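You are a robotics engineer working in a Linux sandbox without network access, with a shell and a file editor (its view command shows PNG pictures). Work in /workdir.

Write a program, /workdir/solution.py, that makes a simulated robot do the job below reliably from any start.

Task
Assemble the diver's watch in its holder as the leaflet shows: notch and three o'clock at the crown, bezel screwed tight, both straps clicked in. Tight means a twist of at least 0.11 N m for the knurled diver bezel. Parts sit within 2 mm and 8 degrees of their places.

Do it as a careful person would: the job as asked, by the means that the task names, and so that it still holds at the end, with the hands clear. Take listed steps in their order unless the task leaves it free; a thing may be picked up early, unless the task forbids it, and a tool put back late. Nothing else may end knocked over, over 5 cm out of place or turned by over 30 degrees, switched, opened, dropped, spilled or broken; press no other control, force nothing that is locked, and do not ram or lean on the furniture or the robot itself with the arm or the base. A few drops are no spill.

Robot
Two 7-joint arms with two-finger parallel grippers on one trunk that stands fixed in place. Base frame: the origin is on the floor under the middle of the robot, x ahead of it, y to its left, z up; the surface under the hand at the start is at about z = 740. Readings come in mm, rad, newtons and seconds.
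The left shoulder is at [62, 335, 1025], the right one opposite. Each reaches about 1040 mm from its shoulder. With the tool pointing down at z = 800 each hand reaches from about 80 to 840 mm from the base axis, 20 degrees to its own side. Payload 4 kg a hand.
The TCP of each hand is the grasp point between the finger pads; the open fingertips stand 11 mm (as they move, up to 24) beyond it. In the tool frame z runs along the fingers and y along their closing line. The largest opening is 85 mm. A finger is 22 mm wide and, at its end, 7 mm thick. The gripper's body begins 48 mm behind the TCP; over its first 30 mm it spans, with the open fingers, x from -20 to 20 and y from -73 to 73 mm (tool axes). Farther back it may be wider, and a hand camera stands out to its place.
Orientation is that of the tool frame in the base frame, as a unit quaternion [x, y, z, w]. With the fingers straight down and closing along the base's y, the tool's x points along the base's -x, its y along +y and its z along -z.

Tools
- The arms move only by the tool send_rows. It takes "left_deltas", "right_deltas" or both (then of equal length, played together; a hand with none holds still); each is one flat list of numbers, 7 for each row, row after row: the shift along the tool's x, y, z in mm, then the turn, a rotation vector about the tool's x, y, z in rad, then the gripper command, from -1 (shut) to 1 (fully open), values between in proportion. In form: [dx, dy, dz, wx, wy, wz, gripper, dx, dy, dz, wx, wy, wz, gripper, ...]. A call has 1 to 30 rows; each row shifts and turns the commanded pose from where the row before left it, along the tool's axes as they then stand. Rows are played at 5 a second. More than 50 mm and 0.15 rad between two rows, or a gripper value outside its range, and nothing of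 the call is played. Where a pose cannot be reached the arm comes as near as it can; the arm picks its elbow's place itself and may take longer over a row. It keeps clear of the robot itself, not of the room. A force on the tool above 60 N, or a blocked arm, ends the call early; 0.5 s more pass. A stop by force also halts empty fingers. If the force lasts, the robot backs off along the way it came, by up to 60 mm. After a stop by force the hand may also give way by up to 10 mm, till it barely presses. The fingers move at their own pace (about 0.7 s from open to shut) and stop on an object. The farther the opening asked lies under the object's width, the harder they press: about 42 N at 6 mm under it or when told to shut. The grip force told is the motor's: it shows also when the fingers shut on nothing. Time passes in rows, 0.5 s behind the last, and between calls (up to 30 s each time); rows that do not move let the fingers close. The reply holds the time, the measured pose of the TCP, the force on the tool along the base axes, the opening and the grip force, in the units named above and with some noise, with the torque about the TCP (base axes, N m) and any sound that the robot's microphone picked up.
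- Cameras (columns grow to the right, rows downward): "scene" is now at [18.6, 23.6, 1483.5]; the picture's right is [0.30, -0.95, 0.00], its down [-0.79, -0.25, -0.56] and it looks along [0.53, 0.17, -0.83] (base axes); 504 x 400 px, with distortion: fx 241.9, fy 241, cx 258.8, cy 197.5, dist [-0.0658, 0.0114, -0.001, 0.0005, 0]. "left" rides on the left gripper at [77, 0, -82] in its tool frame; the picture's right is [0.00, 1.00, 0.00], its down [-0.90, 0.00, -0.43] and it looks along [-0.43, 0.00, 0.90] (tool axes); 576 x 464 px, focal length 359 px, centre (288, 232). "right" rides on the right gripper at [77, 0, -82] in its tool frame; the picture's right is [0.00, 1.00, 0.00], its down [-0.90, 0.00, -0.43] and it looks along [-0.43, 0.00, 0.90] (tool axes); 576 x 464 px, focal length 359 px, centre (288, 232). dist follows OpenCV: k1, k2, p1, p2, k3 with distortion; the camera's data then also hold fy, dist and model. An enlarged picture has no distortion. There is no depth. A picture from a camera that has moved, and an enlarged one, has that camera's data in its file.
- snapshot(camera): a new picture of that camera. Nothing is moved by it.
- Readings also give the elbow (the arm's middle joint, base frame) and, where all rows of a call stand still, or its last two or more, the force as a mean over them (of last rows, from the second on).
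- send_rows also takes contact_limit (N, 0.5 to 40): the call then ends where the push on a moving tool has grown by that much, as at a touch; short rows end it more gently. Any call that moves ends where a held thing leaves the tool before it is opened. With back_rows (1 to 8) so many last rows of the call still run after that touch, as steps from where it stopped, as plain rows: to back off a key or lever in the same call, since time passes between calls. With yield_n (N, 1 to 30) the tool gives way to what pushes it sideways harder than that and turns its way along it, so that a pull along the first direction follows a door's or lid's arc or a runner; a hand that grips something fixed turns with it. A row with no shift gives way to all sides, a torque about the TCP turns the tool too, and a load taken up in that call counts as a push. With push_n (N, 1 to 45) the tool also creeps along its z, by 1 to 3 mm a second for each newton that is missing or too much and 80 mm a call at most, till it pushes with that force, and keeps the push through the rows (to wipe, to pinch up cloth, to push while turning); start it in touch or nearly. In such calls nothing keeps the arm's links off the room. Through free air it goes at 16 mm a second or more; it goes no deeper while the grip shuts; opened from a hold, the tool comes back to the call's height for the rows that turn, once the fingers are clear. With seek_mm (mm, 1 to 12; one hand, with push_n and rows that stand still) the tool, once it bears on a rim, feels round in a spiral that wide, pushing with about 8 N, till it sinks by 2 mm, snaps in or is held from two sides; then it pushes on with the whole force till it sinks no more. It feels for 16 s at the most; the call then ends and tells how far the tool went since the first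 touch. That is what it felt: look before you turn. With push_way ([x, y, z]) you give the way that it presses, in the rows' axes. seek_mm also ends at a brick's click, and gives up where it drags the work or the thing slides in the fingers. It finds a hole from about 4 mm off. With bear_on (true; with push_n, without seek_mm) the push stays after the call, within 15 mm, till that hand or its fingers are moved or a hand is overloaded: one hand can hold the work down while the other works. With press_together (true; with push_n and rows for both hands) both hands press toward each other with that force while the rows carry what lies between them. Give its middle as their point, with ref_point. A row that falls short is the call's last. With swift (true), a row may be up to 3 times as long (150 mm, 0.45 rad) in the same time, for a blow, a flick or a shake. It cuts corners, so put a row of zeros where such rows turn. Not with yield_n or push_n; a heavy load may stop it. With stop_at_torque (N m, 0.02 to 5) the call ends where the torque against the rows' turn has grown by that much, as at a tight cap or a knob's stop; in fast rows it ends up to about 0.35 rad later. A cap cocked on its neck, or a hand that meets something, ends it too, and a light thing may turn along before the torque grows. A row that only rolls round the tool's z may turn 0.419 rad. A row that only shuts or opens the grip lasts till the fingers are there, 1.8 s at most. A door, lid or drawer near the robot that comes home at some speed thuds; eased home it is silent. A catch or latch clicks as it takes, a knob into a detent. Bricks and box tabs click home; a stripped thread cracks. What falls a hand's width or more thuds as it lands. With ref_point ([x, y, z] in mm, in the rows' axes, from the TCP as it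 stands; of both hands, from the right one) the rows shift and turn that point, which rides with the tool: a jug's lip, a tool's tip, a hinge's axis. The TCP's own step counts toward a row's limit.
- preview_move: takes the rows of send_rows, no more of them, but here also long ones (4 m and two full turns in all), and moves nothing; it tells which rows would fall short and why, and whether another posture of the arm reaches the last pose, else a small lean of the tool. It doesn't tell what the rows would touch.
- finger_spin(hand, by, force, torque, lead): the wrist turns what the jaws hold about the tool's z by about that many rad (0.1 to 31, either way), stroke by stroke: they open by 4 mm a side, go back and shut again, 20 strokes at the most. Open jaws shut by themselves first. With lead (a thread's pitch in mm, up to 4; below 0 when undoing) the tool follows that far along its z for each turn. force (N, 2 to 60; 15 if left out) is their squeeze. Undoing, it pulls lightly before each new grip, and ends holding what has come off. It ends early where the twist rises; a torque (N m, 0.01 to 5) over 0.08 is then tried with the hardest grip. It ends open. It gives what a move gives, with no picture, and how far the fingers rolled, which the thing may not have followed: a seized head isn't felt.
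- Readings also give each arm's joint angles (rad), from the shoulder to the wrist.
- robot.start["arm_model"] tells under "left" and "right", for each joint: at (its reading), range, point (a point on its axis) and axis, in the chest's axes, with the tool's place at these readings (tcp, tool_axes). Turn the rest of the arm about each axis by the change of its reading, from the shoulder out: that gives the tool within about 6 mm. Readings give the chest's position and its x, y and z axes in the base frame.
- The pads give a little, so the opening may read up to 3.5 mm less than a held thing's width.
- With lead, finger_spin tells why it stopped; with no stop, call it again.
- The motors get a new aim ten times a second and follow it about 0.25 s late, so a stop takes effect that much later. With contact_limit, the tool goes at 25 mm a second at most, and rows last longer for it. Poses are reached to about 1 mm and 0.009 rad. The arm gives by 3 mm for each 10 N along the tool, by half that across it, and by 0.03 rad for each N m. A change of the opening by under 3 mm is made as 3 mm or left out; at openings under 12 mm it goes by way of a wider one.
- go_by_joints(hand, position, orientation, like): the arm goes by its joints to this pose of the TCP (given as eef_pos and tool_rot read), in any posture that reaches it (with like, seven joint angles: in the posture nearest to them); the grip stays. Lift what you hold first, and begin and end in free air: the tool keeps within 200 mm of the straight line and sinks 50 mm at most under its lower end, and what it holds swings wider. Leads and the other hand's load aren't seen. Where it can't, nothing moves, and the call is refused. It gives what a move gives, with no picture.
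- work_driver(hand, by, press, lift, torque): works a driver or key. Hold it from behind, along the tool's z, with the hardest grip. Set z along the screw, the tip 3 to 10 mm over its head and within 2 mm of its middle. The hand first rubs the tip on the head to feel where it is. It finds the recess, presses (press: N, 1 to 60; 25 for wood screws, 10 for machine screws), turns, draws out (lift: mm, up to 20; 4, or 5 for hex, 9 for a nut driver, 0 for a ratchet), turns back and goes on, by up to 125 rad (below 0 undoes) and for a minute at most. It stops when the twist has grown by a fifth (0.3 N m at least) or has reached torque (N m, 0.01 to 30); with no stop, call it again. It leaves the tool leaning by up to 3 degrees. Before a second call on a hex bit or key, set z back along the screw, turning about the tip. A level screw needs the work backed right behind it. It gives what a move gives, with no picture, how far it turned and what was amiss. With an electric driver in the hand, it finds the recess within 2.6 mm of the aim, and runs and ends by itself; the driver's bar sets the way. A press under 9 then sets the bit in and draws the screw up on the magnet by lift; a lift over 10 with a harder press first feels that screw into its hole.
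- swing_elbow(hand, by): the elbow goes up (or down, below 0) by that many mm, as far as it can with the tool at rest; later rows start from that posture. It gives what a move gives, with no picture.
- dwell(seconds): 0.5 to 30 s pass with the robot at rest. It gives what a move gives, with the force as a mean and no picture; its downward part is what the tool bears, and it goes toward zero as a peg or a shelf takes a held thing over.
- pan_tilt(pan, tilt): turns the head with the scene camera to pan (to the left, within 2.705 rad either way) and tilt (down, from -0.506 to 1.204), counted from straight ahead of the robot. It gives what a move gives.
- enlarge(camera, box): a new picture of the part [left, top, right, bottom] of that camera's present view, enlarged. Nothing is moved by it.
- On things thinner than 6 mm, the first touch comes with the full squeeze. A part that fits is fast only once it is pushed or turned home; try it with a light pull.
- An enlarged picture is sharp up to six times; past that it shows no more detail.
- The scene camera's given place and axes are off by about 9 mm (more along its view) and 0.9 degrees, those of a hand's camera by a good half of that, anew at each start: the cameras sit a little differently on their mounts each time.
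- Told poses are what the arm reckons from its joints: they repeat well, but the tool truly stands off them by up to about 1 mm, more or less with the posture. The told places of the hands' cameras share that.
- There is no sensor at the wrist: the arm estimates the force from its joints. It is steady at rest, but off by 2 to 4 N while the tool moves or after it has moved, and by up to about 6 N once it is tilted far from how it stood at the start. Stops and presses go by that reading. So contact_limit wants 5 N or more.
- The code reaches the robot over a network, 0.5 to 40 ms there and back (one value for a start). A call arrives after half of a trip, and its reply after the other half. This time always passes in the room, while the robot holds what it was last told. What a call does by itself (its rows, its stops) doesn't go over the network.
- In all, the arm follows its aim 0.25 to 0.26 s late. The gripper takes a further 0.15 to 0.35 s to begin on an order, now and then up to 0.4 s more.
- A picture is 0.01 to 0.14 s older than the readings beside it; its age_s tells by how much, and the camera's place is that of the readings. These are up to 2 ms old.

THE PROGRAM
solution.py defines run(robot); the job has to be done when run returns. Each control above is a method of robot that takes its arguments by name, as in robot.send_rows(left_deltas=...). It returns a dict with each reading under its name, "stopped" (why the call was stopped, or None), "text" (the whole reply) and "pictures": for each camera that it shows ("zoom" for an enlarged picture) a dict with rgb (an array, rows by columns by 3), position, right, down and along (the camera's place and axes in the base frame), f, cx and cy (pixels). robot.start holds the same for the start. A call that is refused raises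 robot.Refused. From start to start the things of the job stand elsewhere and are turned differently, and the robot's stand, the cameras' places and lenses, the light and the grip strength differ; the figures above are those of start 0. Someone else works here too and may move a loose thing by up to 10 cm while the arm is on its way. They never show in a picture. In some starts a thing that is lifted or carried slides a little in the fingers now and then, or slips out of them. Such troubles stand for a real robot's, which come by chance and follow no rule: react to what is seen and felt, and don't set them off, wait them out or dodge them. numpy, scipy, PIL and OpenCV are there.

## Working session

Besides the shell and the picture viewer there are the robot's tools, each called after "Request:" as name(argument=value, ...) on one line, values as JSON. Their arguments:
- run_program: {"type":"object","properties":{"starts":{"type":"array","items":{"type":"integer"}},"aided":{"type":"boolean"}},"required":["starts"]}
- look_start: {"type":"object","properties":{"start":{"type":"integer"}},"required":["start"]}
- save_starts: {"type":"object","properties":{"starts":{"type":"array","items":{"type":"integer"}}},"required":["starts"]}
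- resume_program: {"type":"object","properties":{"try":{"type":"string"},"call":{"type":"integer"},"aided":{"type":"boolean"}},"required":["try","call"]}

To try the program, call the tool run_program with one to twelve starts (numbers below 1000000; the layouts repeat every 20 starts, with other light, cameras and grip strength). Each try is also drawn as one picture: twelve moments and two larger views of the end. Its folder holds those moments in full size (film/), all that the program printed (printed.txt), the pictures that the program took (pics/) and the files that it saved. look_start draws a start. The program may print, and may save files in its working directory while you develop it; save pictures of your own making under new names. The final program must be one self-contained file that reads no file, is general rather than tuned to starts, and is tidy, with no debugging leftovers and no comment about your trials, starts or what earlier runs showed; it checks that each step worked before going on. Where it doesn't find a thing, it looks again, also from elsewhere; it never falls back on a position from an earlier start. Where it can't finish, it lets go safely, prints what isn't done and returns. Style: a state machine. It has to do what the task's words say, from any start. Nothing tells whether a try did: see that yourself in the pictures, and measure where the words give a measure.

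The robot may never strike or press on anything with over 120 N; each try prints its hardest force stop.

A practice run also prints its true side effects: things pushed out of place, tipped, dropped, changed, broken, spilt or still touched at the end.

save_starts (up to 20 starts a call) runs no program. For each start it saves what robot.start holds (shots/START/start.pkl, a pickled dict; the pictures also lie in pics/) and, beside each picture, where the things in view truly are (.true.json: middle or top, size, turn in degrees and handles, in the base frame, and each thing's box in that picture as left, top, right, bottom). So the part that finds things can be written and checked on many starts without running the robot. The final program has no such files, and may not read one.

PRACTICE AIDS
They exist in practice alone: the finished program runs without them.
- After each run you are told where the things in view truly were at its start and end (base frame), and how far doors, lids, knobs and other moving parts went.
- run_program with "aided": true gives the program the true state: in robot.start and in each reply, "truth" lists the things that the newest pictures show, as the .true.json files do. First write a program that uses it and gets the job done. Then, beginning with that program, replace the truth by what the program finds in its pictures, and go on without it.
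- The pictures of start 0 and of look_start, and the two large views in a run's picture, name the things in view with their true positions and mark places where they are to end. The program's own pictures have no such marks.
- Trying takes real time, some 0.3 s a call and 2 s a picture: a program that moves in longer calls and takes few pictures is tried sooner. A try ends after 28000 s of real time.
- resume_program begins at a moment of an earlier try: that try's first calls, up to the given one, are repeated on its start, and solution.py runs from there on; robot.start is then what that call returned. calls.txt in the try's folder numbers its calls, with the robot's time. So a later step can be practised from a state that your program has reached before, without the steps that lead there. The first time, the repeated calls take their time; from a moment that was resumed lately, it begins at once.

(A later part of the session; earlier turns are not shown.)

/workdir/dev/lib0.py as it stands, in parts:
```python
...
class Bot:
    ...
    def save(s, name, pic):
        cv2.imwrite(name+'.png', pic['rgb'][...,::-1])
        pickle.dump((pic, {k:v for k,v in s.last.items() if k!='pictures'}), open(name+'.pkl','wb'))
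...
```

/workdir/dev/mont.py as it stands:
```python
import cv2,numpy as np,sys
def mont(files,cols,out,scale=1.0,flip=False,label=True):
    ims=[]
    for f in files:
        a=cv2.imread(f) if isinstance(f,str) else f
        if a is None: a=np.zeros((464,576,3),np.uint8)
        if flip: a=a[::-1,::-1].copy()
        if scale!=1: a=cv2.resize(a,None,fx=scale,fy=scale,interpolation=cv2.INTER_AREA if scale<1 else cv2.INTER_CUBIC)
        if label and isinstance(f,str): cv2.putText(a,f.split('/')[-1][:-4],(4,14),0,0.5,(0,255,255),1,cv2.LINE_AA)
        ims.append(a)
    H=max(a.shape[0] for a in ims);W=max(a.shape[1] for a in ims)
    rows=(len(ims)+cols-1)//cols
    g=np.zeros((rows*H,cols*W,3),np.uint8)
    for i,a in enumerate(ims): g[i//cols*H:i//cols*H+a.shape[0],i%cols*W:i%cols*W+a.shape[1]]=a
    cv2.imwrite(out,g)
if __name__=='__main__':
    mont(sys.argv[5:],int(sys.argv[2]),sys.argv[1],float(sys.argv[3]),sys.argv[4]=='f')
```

View /workdir/pics/v.png

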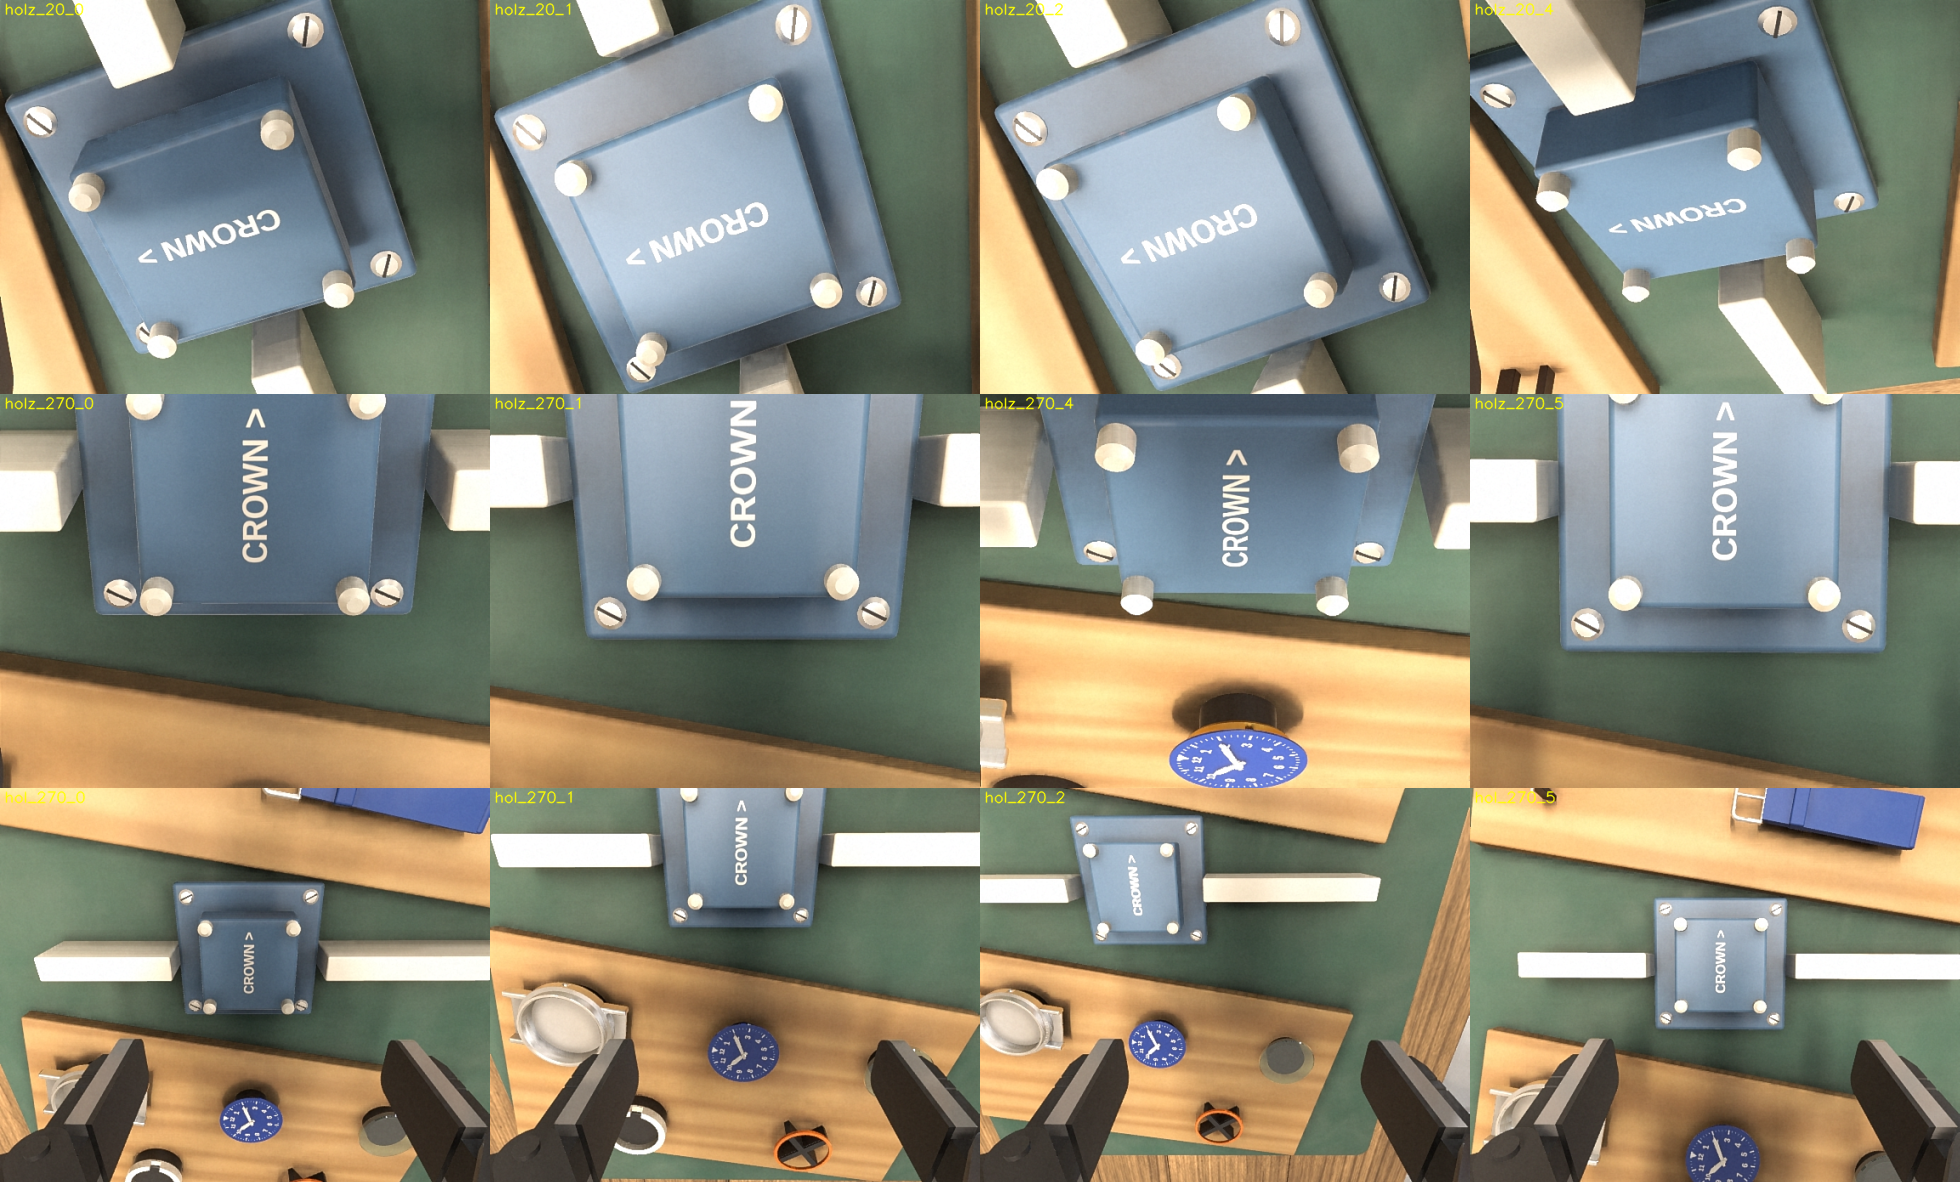

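View /workdir/pics/v2.png

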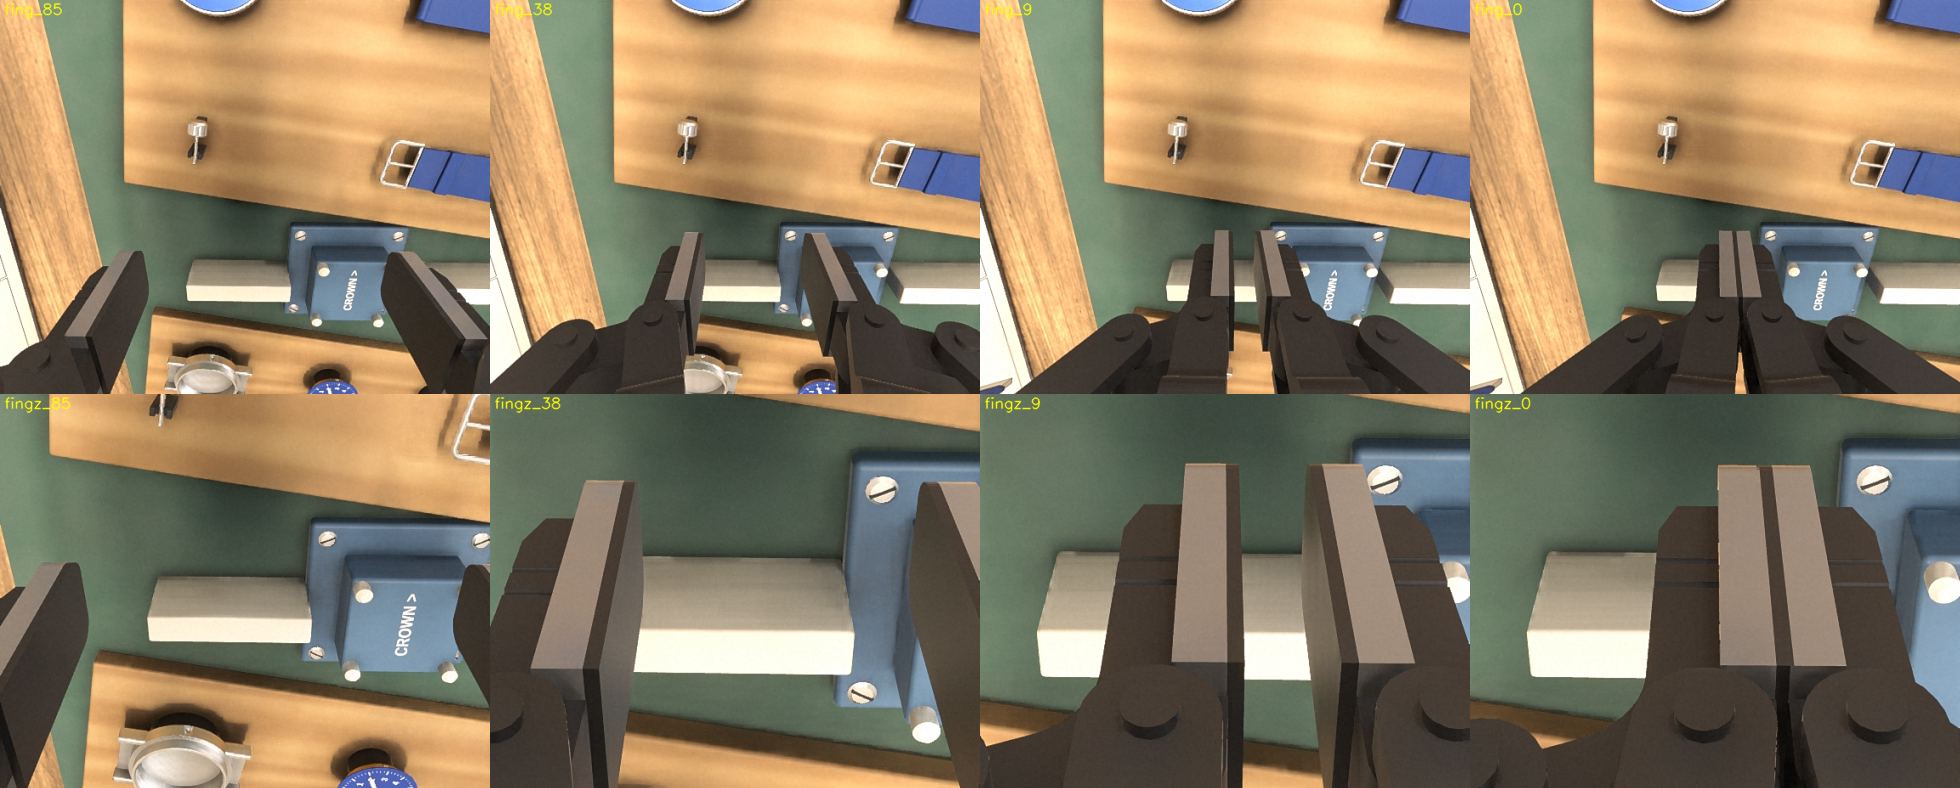

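View /workdir/pics/v3.png

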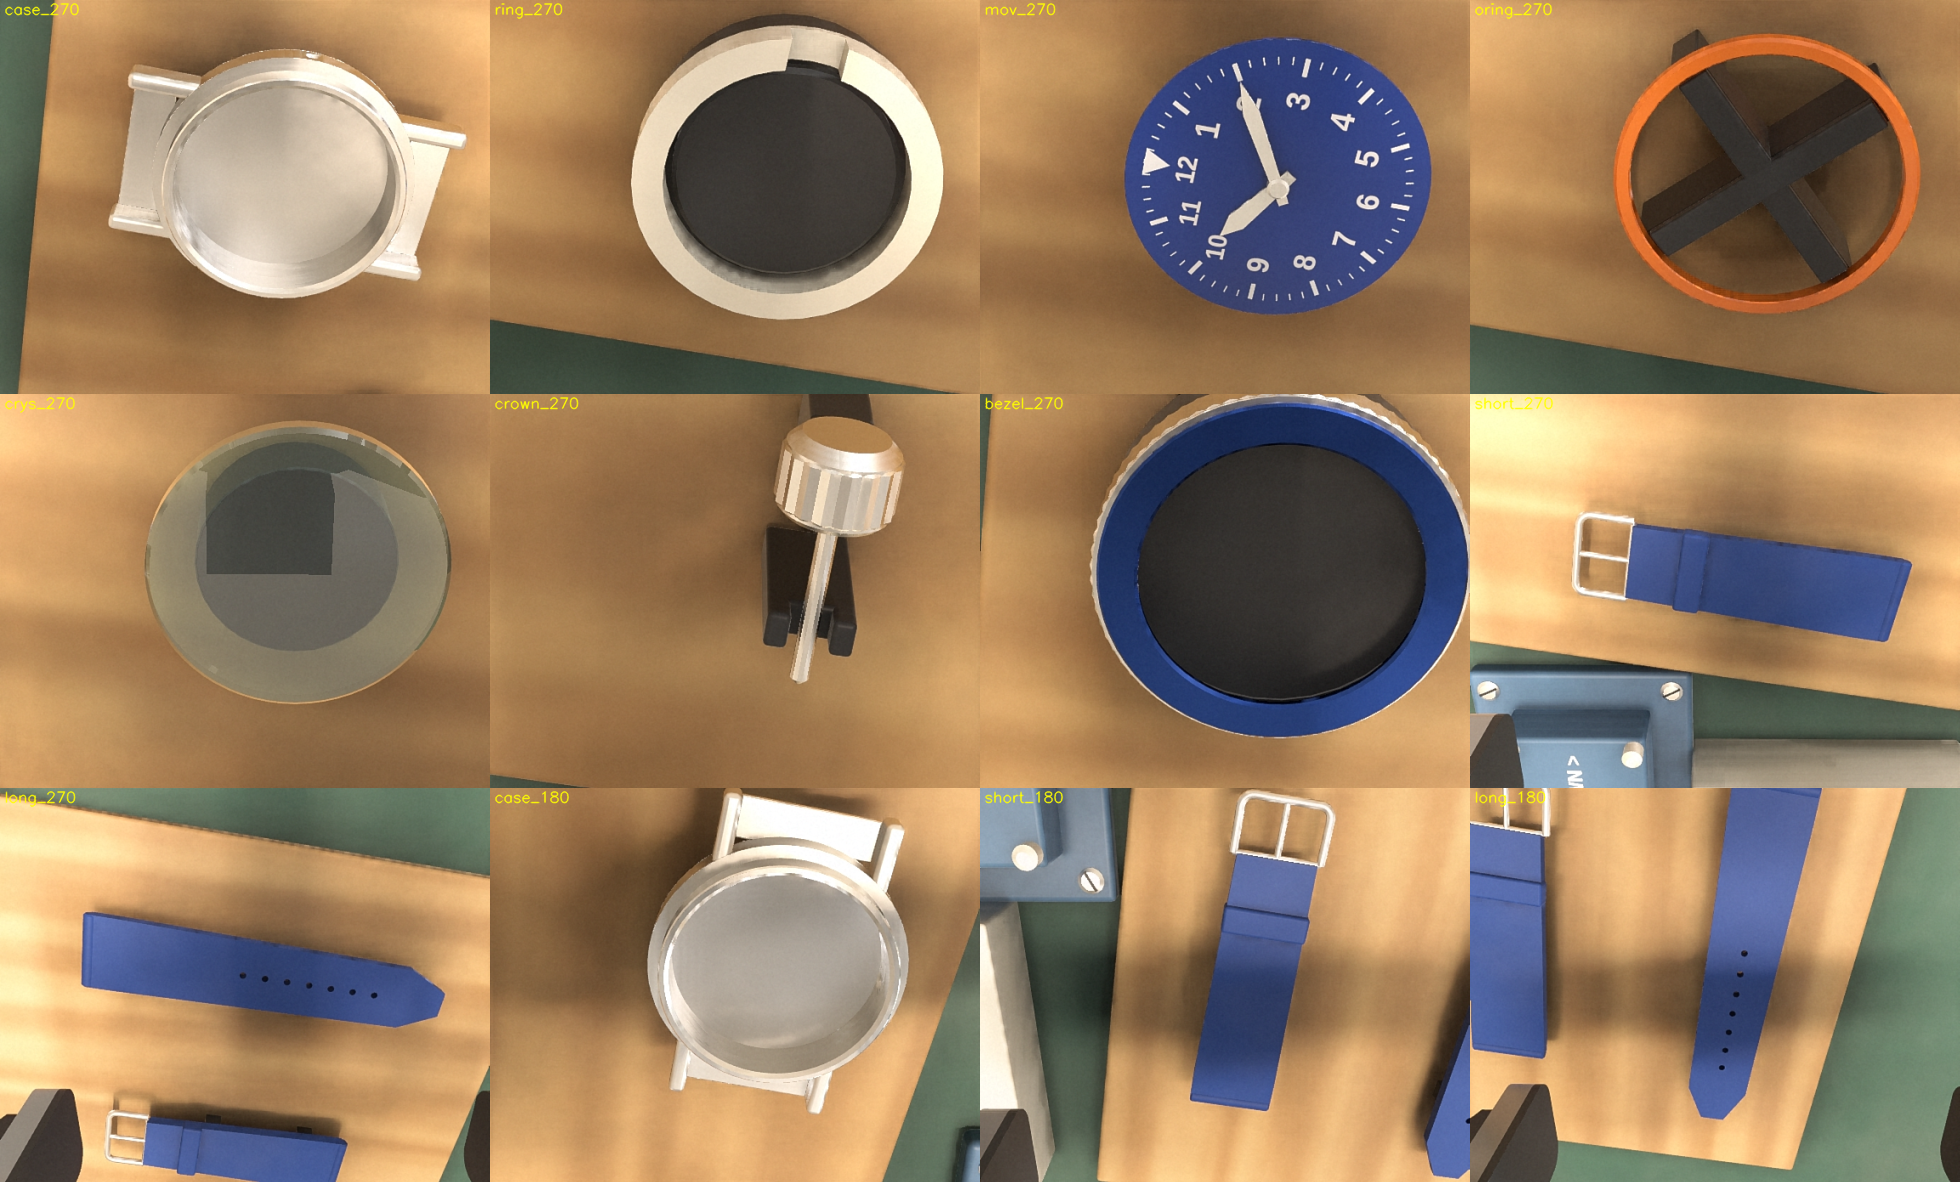

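```bash
cd /workdir; cat > dev/geo.py <<'EOF'
import numpy as np, cv2, pickle, glob
from scipy.spatial.transform import Rotation as Rot
from scipy.optimize import least_squares
np.set_printoptions(suppress=True,precision=3,linewidth=200)
class V:
    def __init__(s,f):
        s.name=f.split('/')[-1][:-4]
        s.pic,s.l=pickle.load(open(f,'rb')); p=s.pic
        s.rgb=p['rgb']; s.f=p['f']; s.c=np.array([p['cx'],p['cy']])
        C=np.stack([p['right'],p['down'],p['along']],1); u,_,vt=np.linalg.svd(C); s.C0=u@vt; s.p0=np.array(p['position'])
        s.set(np.zeros(6))
    def set(s,x):
        s.p=s.p0+s.C0@x[:3]; s.C=s.C0@Rot.from_rotvec(x[3:6]).as_matrix(); return s
    def proj(s,P):
        d=(np.asarray(P)-s.p)@s.C
        return s.c-0.5+s.f*d[...,:2]/d[...,2:]
    def ray(s,u):
        u=np.asarray(u,float); d=np.concatenate([(u-s.c+0.5)/s.f,np.ones(u.shape[:-1]+(1,))],-1)
        return d@s.C.T
    def onz(s,u,z):
        d=s.ray(u); return s.p+d*((z-s.p[2])/d[...,2:])
    def ortho(s,c,yaw,half,res,img=None):
        # picture up = local +x(12 o'clock is local u), right = local -y
        hx,hy=(half,half) if np.isscalar(half) else half
        a=np.arange(-hx,hx+1e-6,res); b=np.arange(-hy,hy+1e-6,res)
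        X,Y=np.meshgrid(a,-b)
        cs,sn=np.cos(np.radians(yaw)),np.sin(np.radians(yaw))
        P=np.stack([c[0]+cs*X-sn*Y,c[1]+sn*X+cs*Y,np.full_like(X,c[2])],-1)
        u=s.proj(P).astype(np.float32)
        return cv2.remap(s.rgb if img is None else img,u[...,0],u[...,1],cv2.INTER_LINEAR),P
EOF
cat > dev/cal0.py <<'EOF'
from geo import *
vs=[V(f) for f in sorted(glob.glob('../runs/007_start0/holz_*.pkl'))]
x=np.zeros(6); c=np.array([515,158,763.])
def white(v,c,half):
    o,P=v.ortho(c,-90,half,0.1); g=o[...,0].astype(np.float32)
    return g,P
ref=[v for v in vs if v.name=='holz_180_1'][0]
for it in range(4):
    for v in vs: v.set(x)
    g,P=white(ref,c,(30,30))
    if it==0:
        cv2.imwrite('../pics/v.png',g)
        m=(g>200).astype(np.uint8); m[:150]=0;m[-150:]=0;m[:,:100]=0;m[:,-100:]=0
        ys,xs=np.nonzero(m); c=P[int((ys.min()+ys.max())/2),int((xs.min()+xs.max())/2)]; print(c)
    T,PT=white(ref,c,(16.5,4.5))
    obs=[]
    pts=np.array([[25,45],[305,45],[165,45]],float)
    for v in vs:
        g,P=white(v,c,(16.5+12,4.5+12))
        r=cv2.matchTemplate(g,T,cv2.TM_CCOEFF_NORMED); _,mx,_,loc=cv2.minMaxLoc(r)
        W=np.array([[1,0,loc[0]],[0,1,loc[1]]],np.float32)
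        try: cc,W=cv2.findTransformECC(T,g,W,cv2.MOTION_AFFINE,(3,100,1e-6),None,5)
        except cv2.error: print('fail',v.name); continue
        q=pts@W[:,:2].T+W[:,2]
        Q=P[0,0]+q[:,:1]*(P[0,1]-P[0,0])+q[:,1:]*(P[1,0]-P[0,0])
        if cc>0.9: obs.append((v,v.proj(Q),cc))
    def res(y):
        out=[]
        for v,u,cc in obs:
            v.set(y[:6]); Q=y[6:].reshape(3,3)
            out.append((v.proj(Q)-u)/v.f*np.linalg.norm(Q[2]-v.p))
        return np.array(out).ravel()
    Q0=PT[45,[25,305,165]]
    s=least_squares(res,np.r_[x,Q0.ravel()],x_scale=[1,1,1,.01,.01,.01]+[1]*9)
    x=s.x[:6]; c=s.x[6:].reshape(3,3)[2]
    print(it,len(obs),x[:3],np.degrees(x[3:]),s.x[6:].reshape(3,3).ravel(),np.sqrt(np.mean(s.fun**2)))
for (v,u,cc),r in zip(obs,s.fun.reshape(len(obs),-1)): print(v.name,round(cc,3),r,v.l['left_joint angles'])
np.save('cal_start0_left.npy',x)
EOF
cd dev; python3 cal0.py
```

```text
[514.3 158.  763. ]
0 20 [ -2.541 -29.977  12.767] [-11.293   0.757   1.699] [511.572 174.294 759.087 513.476 150.141 764.592 512.764 162.038 765.991] 7.086565822756623
fail holz_20_4
1 10 [-5.286 -1.308  4.276] [-1.966 -0.922  0.189] [504.205 183.179 769.327 509.367 156.089 772.583 506.892 169.452 771.73 ] 2.2138780861804115
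2 12 [-3.403  6.105  8.111] [ 1.263 -1.723 -0.38 ] [505.588 183.654 769.273 505.534 156.219 763.517 505.7   170.216 767.633] 1.9138382776659617
3 12 [-2.8    6.057  8.354] [ 1.288 -1.899 -0.578] [506.011 184.004 769.344 505.866 157.319 763.211 506.055 170.935 767.395] 1.9081815340016572
holz_180_1 1.0 [-0.038  0.08  -1.721 -0.999 -0.833 -0.351] [0.855, 0.682, 0.723, 1.883, -0.604, 0.806, 0.187]
holz_180_5 0.962 [ 0.691  0.553 -0.807  0.338 -0.021  0.54 ] [0.922, 0.616, 0.672, 2.126, -0.948, 0.29, 0.485]
holz_20_1 0.929 [-0.807 -0.283 -0.829 -3.292 -0.781 -1.628] [0.737, 0.846, 0.714, 1.522, -0.618, 1.007, -2.644]
holz_20_5 0.934 [ 0.183 -1.618  1.032  2.306  0.611  0.531] [0.833, 1.225, 1.257, 1.213, -0.918, 1.696, -2.498]
holz_270_0 0.903 [ 1.785 -2.298 -1.867  5.371  0.033  1.609] [0.527, 0.686, 0.304, 1.695, -0.264, 0.81, 1.47]
holz_270_1 0.905 [ 1.388  0.363 -0.804 -0.303  0.321  0.151] [0.429, 0.656, 0.304, 1.758, -0.271, 0.766, 1.587]
holz_270_2 0.906 [ 1.571  4.107 -1.944 -6.483 -0.481 -0.619] [0.545, 0.529, 0.344, 1.868, -0.241, 0.791, 1.503]
holz_270_5 0.937 [-1.125  2.714  0.791 -3.486 -0.196 -0.229] [0.066, 0.67, -0.003, 1.805, -0.543, 0.717, 1.923]
holz_90_2 0.958 [ 0.877  2.132  1.26  -1.677  0.83   0.341] [0.922, 0.955, 1.119, 1.473, -0.876, 1.262, -1.276]
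holz_90_3 0.913 [ 1.771  2.295 -2.337 -1.41   0.04   0.563] [1.14, 0.829, 1.182, 1.813, -0.857, 1.121, -1.223]
holz_90_4 0.923 [ 4.8   -1.62  -5.308  1.722 -0.329  1.117] [0.56, 0.852, 0.885, 1.838, -1.19, 1.211, -0.654]
holz_90_5 0.907 [-1.737  0.536  2.738 -0.882  0.577 -0.042] [1.155, 1.115, 1.218, 1.529, -0.712, 1.22, -1.475][ WARN:0@0.537] global loadsave.cpp:1063 imwrite_ Unsupported depth image for selected encoder is fallbacked to CV_8U.
```

```bash
cd /workdir/dev; python3 - <<'EOF'
from geo import *
from mont import mont
vs=[V(f) for f in sorted(glob.glob('../runs/007_start0/holz_*.pkl'))]
mont([v.ortho([510,165,763],-90,35,0.25)[0][...,::-1].copy() for v in vs],6,'../pics/v.png')
EOF
```

```text
(no output)
```

View /workdir/pics/v.png

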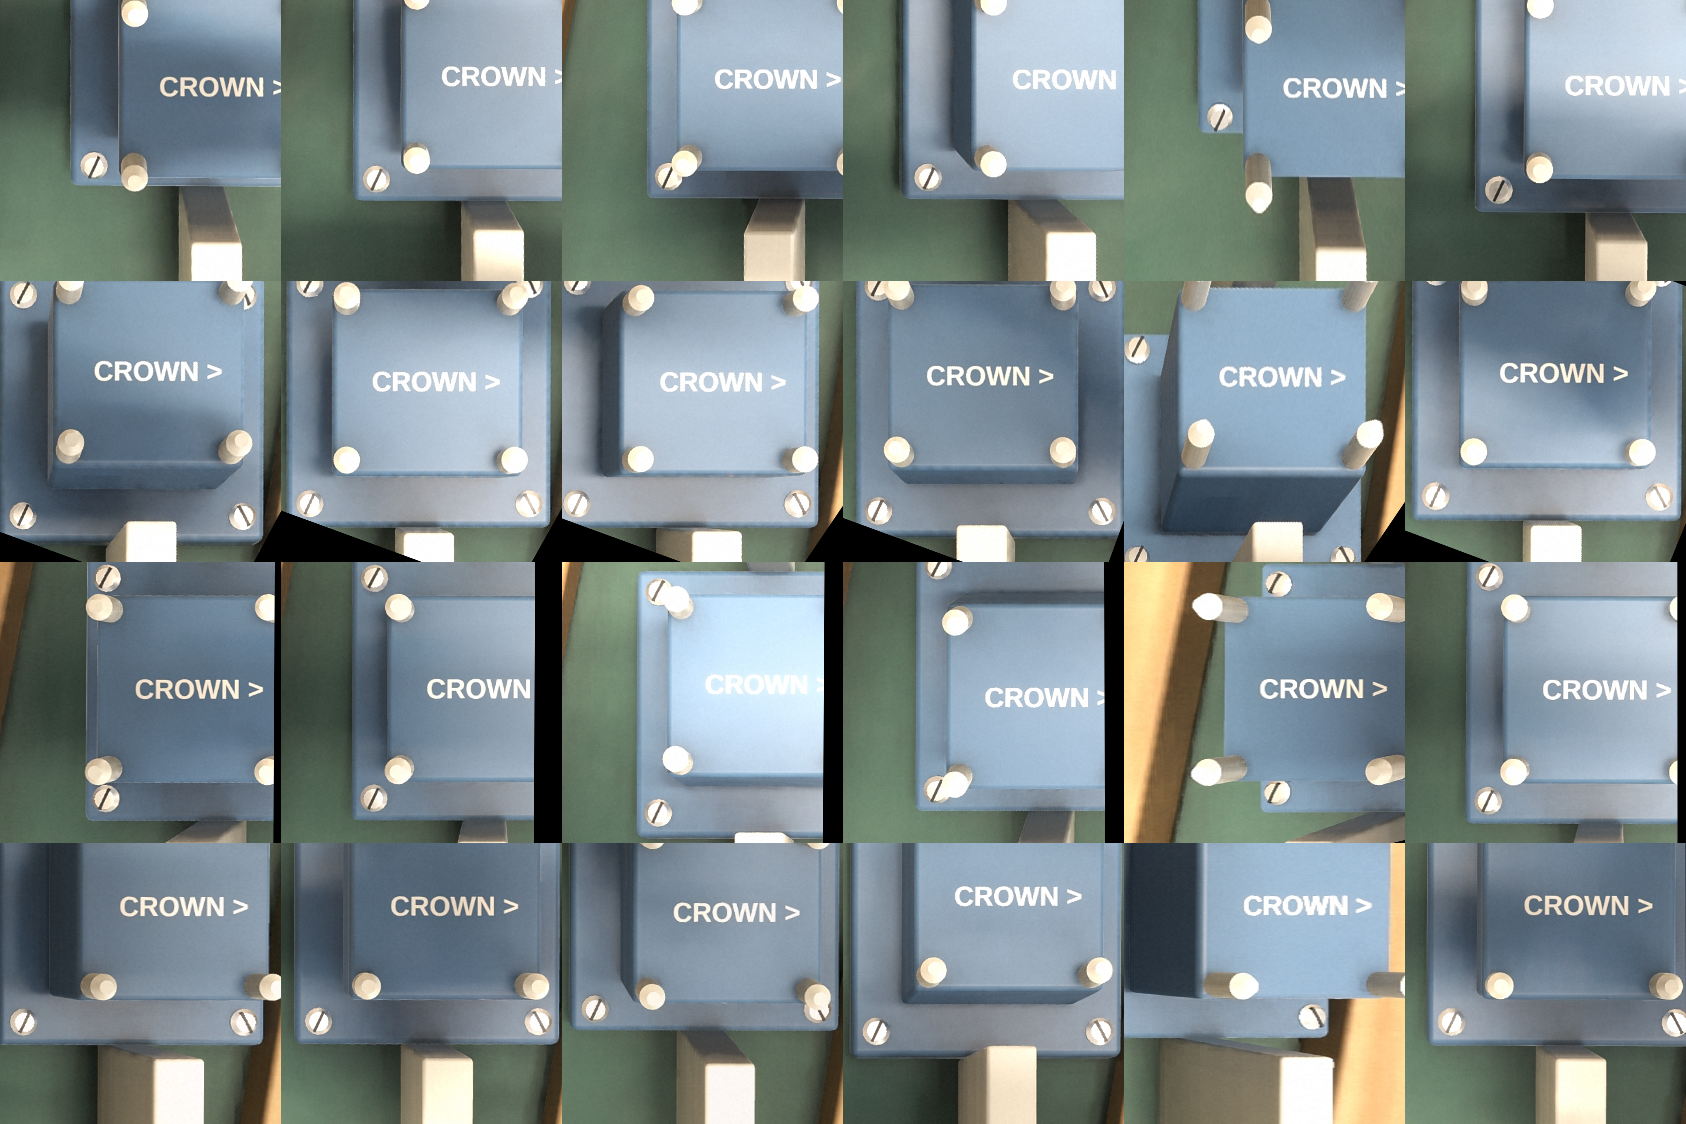

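```bash
cd /workdir/dev; python3 - <<'EOF'
s=open('cal0.py').read()
s=s.replace("c=np.array([515,158,763.])","c=np.array([521,160.5,763.])").replace("'holz_180_1'][0]","'holz_20_1'][0]")
i=s.index("    if it==0:"); j=s.index("    T,PT=")
s=s[:i]+s[j:]
s=s.replace("(16.5+12,4.5+12)","(16.5+20,4.5+20)").replace("range(4)","range(6)")
s=s.replace("s=least_squares(res,np.r_[x,Q0.ravel()],","s=least_squares(res,np.r_[x,Q0.ravel()],loss='soft_l1',f_scale=0.3,")
open('cal0.py','w').write(s)
EOF
python3 cal0.py
```

```text
0 20 [-6.585  2.975  6.901] [ 0.04  -0.417 -0.209] [522.162 165.733 764.567 522.19  139.019 764.571 522.177 152.376 764.575] 0.1450030197327592
1 18 [-6.551  2.874  6.961] [ 0.016 -0.433 -0.202] [522.131 166.379 764.475 522.114 138.393 764.543 522.122 152.382 764.516] 0.151722376481109
2 18 [-6.551  2.875  6.963] [ 0.016 -0.433 -0.202] [522.09  166.379 764.474 522.077 138.39  764.542 522.083 152.38  764.515] 0.1519932447316994
3 18 [-6.552  2.873  6.964] [ 0.016 -0.433 -0.203] [522.05  166.376 764.473 522.038 138.388 764.541 522.043 152.378 764.514] 0.15196068264718024
4 18 [-6.552  2.878  6.963] [ 0.017 -0.433 -0.202] [522.011 166.375 764.475 521.998 138.386 764.542 522.004 152.376 764.516] 0.15220639720491577
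5 18 [-6.552  2.876  6.963] [ 0.017 -0.433 -0.203] [521.972 166.373 764.474 521.959 138.384 764.542 521.965 152.374 764.515] 0.15216731621568697
holz_180_0 0.965 [0.086 0.047 0.067 0.081 0.079 0.068] [0.782, 0.759, 0.724, 1.721, -0.621, 0.901, 0.204]
holz_180_1 0.992 [-0.195  0.068 -0.186  0.08  -0.188  0.075] [0.855, 0.682, 0.723, 1.883, -0.604, 0.806, 0.187]
holz_180_2 0.964 [ 0.034 -0.036 -0.006 -0.004  0.015 -0.018] [0.929, 0.695, 0.763, 1.714, -0.572, 0.97, 0.051]
holz_180_4 0.969 [ 0.087 -0.194  0.07  -0.121  0.082 -0.151] [0.529, 1.063, 0.648, 1.101, -0.571, 1.587, 0.093]
holz_180_5 0.95 [0.045 0.115 0.01  0.139 0.029 0.128] [0.922, 0.616, 0.672, 2.126, -0.948, 0.29, 0.485]
holz_20_0 0.984 [-0.277 -0.222 -0.239 -0.219 -0.258 -0.217] [0.778, 0.761, 0.719, 1.714, -0.616, 0.906, -2.594]
holz_20_1 1.0 [-0.015 -0.039 -0.016 -0.036 -0.017 -0.036] [0.737, 0.846, 0.714, 1.522, -0.618, 1.007, -2.644]
holz_20_2 0.959 [-0.041 -0.126 -0.043 -0.084 -0.046 -0.103] [0.667, 0.764, 0.742, 1.562, -0.574, 1.042, -2.56]
holz_20_3 0.916 [ 0.043 -0.132  0.082 -0.104  0.063 -0.116] [0.862, 0.763, 0.747, 1.564, -0.579, 1.044, -2.747]
holz_20_4 0.955 [0.42  0.404 0.456 0.364 0.44  0.389] [1.178, 1.011, 1.395, 2.269, -1.709, 1.035, -1.599]
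holz_270_0 0.954 [-0.085 -0.091 -0.106  0.027 -0.094 -0.035] [0.527, 0.686, 0.304, 1.695, -0.264, 0.81, 1.47]
holz_270_5 0.905 [-0.176  0.339 -0.148 -0.264 -0.162  0.042] [0.066, 0.67, -0.003, 1.805, -0.543, 0.717, 1.923]
holz_90_0 0.984 [0.241 0.079 0.235 0.008 0.238 0.045] [0.965, 0.92, 1.1, 1.726, -0.915, 1.098, -1.133]
holz_90_1 0.959 [0.154 0.024 0.158 0.019 0.156 0.024] [1.033, 0.949, 1.098, 1.651, -0.92, 1.145, -1.255]
holz_90_2 0.981 [-0.026  0.071 -0.025  0.052 -0.027  0.064] [0.922, 0.955, 1.119, 1.473, -0.876, 1.262, -1.276]
holz_90_3 0.962 [-0.054  0.169 -0.047  0.145 -0.049  0.16 ] [1.14, 0.829, 1.182, 1.813, -0.857, 1.121, -1.223]
holz_90_4 0.956 [-0.068 -0.038 -0.048 -0.094 -0.057 -0.065] [0.56, 0.852, 0.885, 1.838, -1.19, 1.211, -0.654]
holz_90_5 0.924 [-0.04  -0.092 -0.035 -0.152 -0.037 -0.12 ] [1.155, 1.115, 1.218, 1.529, -0.712, 1.22, -1.475]
```

```bash
cd /workdir/dev; cat > meas0.py <<'EOF'
from geo import *
from mont import mont
x=np.load('cal_start0_left.npy')
def views(n): return [V(f).set(x) for f in sorted(glob.glob(f'../runs/007_start0/{n}_*.pkl'))]
def grads(v):
    if not hasattr(v,'gx'):
        g=cv2.GaussianBlur(v.rgb.astype(np.float32),(0,0),0.8)
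        v.gx=cv2.Sobel(g,-1,1,0)/8; v.gy=cv2.Sobel(g,-1,0,1)/8
    return v.gx,v.gy
th=np.linspace(0,2*np.pi,180,endpoint=False); E=np.stack([np.cos(th),np.sin(th),0*th],-1); Tn=np.stack([-np.sin(th),np.cos(th),0*th],-1)
def energy(v,C,r):
    P=np.asarray(C)[...,None,:]+np.asarray(r)[...,None,None]*E
    u=v.proj(P); t=v.proj(P+0.01*Tn)-u; t/=np.linalg.norm(t,axis=-1,keepdims=True)
    gx,gy=grads(v); uf=u.reshape(-1,len(th),2).astype(np.float32)
    a=cv2.remap(gx,uf[...,0],uf[...,1],cv2.INTER_LINEAR); b=cv2.remap(gy,uf[...,0],uf[...,1],cv2.INTER_LINEAR)
    t=t.reshape(-1,len(th),2)
    g=np.linalg.norm(a*t[...,1:]-b*t[...,:1],axis=-1)
    return (g/(g+8)).mean(-1).reshape(u.shape[:-2])
if __name__=='__main__':
  from scipy.optimize import minimize
  ims=[]
  for n,c,r in [('case',[610,238,770],21),('ring',[586,318,764],19),('mov',[518,255,764],19),('oring',[478,338,761],19),('crys',[430,272,762],19),('bezel',[595,-12,766],21.5)]:
    vs=views(n)
    g=np.array(np.meshgrid(np.arange(-3,3.1,.3),np.arange(-3,3.1,.3),np.arange(-3,3.1,.5))).reshape(3,-1).T+c
    best=max(((sum(energy(v,g,np.full(len(g),rr)) for v in vs),rr) for rr in (r-.3,r,r+.3)),key=lambda t:t[0].max())
    y=np.r_[g[best[0].argmax()],best[1]]
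    y=minimize(lambda y:-sum(energy(v,y[:3],y[3]) for v in vs),y,method='Nelder-Mead',options={'initial_simplex':y+np.vstack([np.zeros(4),np.eye(4)*.2])}).x
    per=[]
    for v in vs:
        w=minimize(lambda w:-energy(v,np.r_[w,y[2]],y[3]),y[:2],method='Nelder-Mead',options={'initial_simplex':y[:2]+np.vstack([np.zeros(2),np.eye(2)*.2])}).x
        per.append(w)
    print(n,y,np.round(np.array(per)-y[:2],2).tolist())
    rs=np.arange(10,26,0.05); zs=np.arange(773,755,-0.05)
    M=np.zeros((len(zs),len(rs)))
    for v,w in zip(vs,per):
        for i,z in enumerate(zs): M[i]+=energy(v,np.tile(np.r_[w,z],(len(rs),1)),rs)
    from scipy.ndimage import maximum_filter
    pk=np.argwhere((M==maximum_filter(M,9))&(M>0.55*M.max()))
    print('   ',[(round(rs[j],2),round(zs[i],2),round(M[i,j]/4,2)) for i,j in pk.tolist() for rs,zs,M in [(rs.astype(object),zs.astype(object),M.astype(object))]])
    ims.append(cv2.applyColorMap((M/M.max()*255).astype(np.uint8),cv2.COLORMAP_TURBO))
  mont(ims,3,'../pics/v.png',1.5)
EOF
python3 meas0.py
```

```text
case [610.931 238.07  770.27   21.314] [[-0.28, 0.13], [-0.18, -0.05], [0.12, -0.09], [-0.05, -0.01]]Traceback (most recent call last):
  File "/workdir/dev/meas0.py", line 39, in <module>
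    print('   ',[(round(rs[j],2),round(zs[i],2),round(M[i,j]/4,2)) for i,j in pk.tolist() for rs,zs,M in [(rs.astype(object),zs.astype(object),M.astype(object))]])
                                                                                                           ^^
UnboundLocalError: cannot access local variable 'rs' where it is not associated with a value
```

View /workdir/pics/v.png

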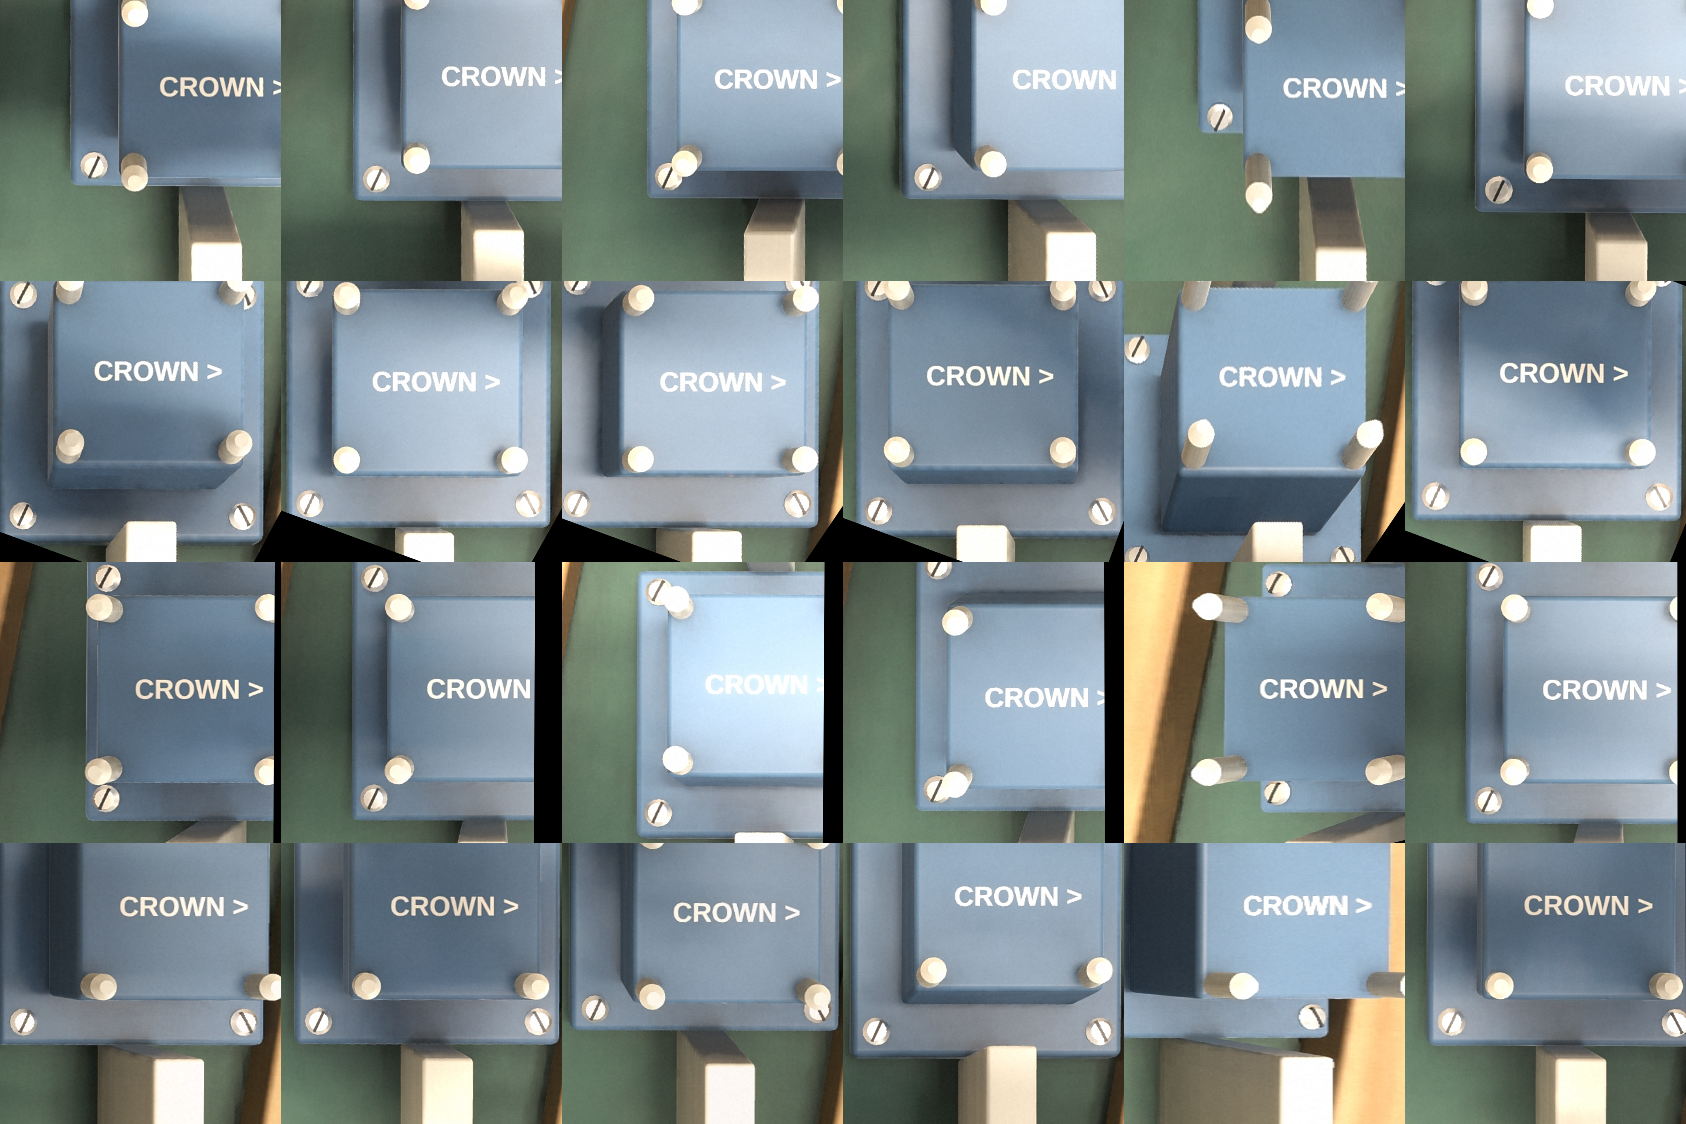

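```bash
cd /workdir/dev; python3 - <<'EOF'
s=open('meas0.py').read()
i=s.index("    print('   ',[("); j=s.index("    ims.append")
s=s[:i]+"    print('   ',' '.join('(%.2f %.2f %.2f)'%(rs[j],zs[i],M[i,j]/4) for i,j in pk.tolist()))\n"+s[j:]
open('meas0.py','w').write(s)
EOF
python3 meas0.py
```

```text
case [610.931 238.07  770.27   21.314] [[-0.28, 0.13], [-0.18, -0.05], [0.12, -0.09], [-0.05, -0.01]]
    (20.60 773.00 0.47) (20.30 772.00 0.60) (20.15 770.60 0.61) (21.35 770.25 0.67) (19.50 769.70 0.66) (20.95 769.20 0.55) (22.05 769.00 0.49) (21.70 768.00 0.48) (20.55 767.95 0.57) (24.05 767.95 0.37) (22.80 767.85 0.43) (18.95 766.90 0.37) (21.45 766.55 0.53) (23.60 766.15 0.64) (23.60 765.85 0.64) (19.80 765.55 0.39) (24.35 764.15 0.50) (23.15 764.10 0.50) (18.05 763.60 0.37) (24.00 762.85 0.52) (18.80 762.30 0.46) (19.25 761.50 0.44) (19.65 760.65 0.47) (21.20 757.80 0.40) (21.05 757.05 0.38) (22.25 756.10 0.41) (20.50 755.15 0.38)
ring [587.364 317.7   764.116  19.21 ] [[0.02, -0.03], [0.02, 0.01], [-0.01, -0.0], [-0.04, 0.0]]
    (15.30 764.15 0.84) (19.20 764.10 0.80) (14.90 762.45 0.61) (20.15 762.40 0.47) (14.30 760.80 0.54) (19.35 759.65 0.47) (19.00 758.00 0.50)
mov [519.442 255.391 764.213  19.191] [[0.0, 0.08], [0.1, -0.06], [-0.0, -0.1], [-0.1, 0.03]]
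    (19.20 764.20 0.78)
oring [479.155 338.256 760.749  19.244] [[0.01, 0.01], [-0.12, 0.02], [0.17, 0.14], [0.05, -0.13]]
    (17.80 763.20 0.48) (18.85 761.45 0.61) (17.25 761.00 0.82) (19.25 760.75 0.69) (16.95 759.75 0.71) (18.90 758.10 0.55) (17.80 758.00 0.47) (18.50 756.85 0.54)
crys [430.829 272.129 761.206  19.208] [[-0.17, 0.26], [-0.12, 0.01], [0.34, 0.15], [0.02, -0.11]]
    (18.30 762.85 0.36) (18.65 761.80 0.49) (19.25 761.25 0.60) (19.50 760.30 0.43) (19.25 758.90 0.41) (12.90 758.45 0.39) (13.05 757.95 0.38)
bezel [595.931 -12.179 766.073  22.856] [[0.09, 0.01], [-0.07, 0.05], [0.07, 0.08], [-0.09, -0.1]]
    (18.20 766.55 0.59) (22.85 766.10 0.83) (17.80 766.05 0.76) (23.45 765.30 0.71) (23.70 764.80 0.72)
```

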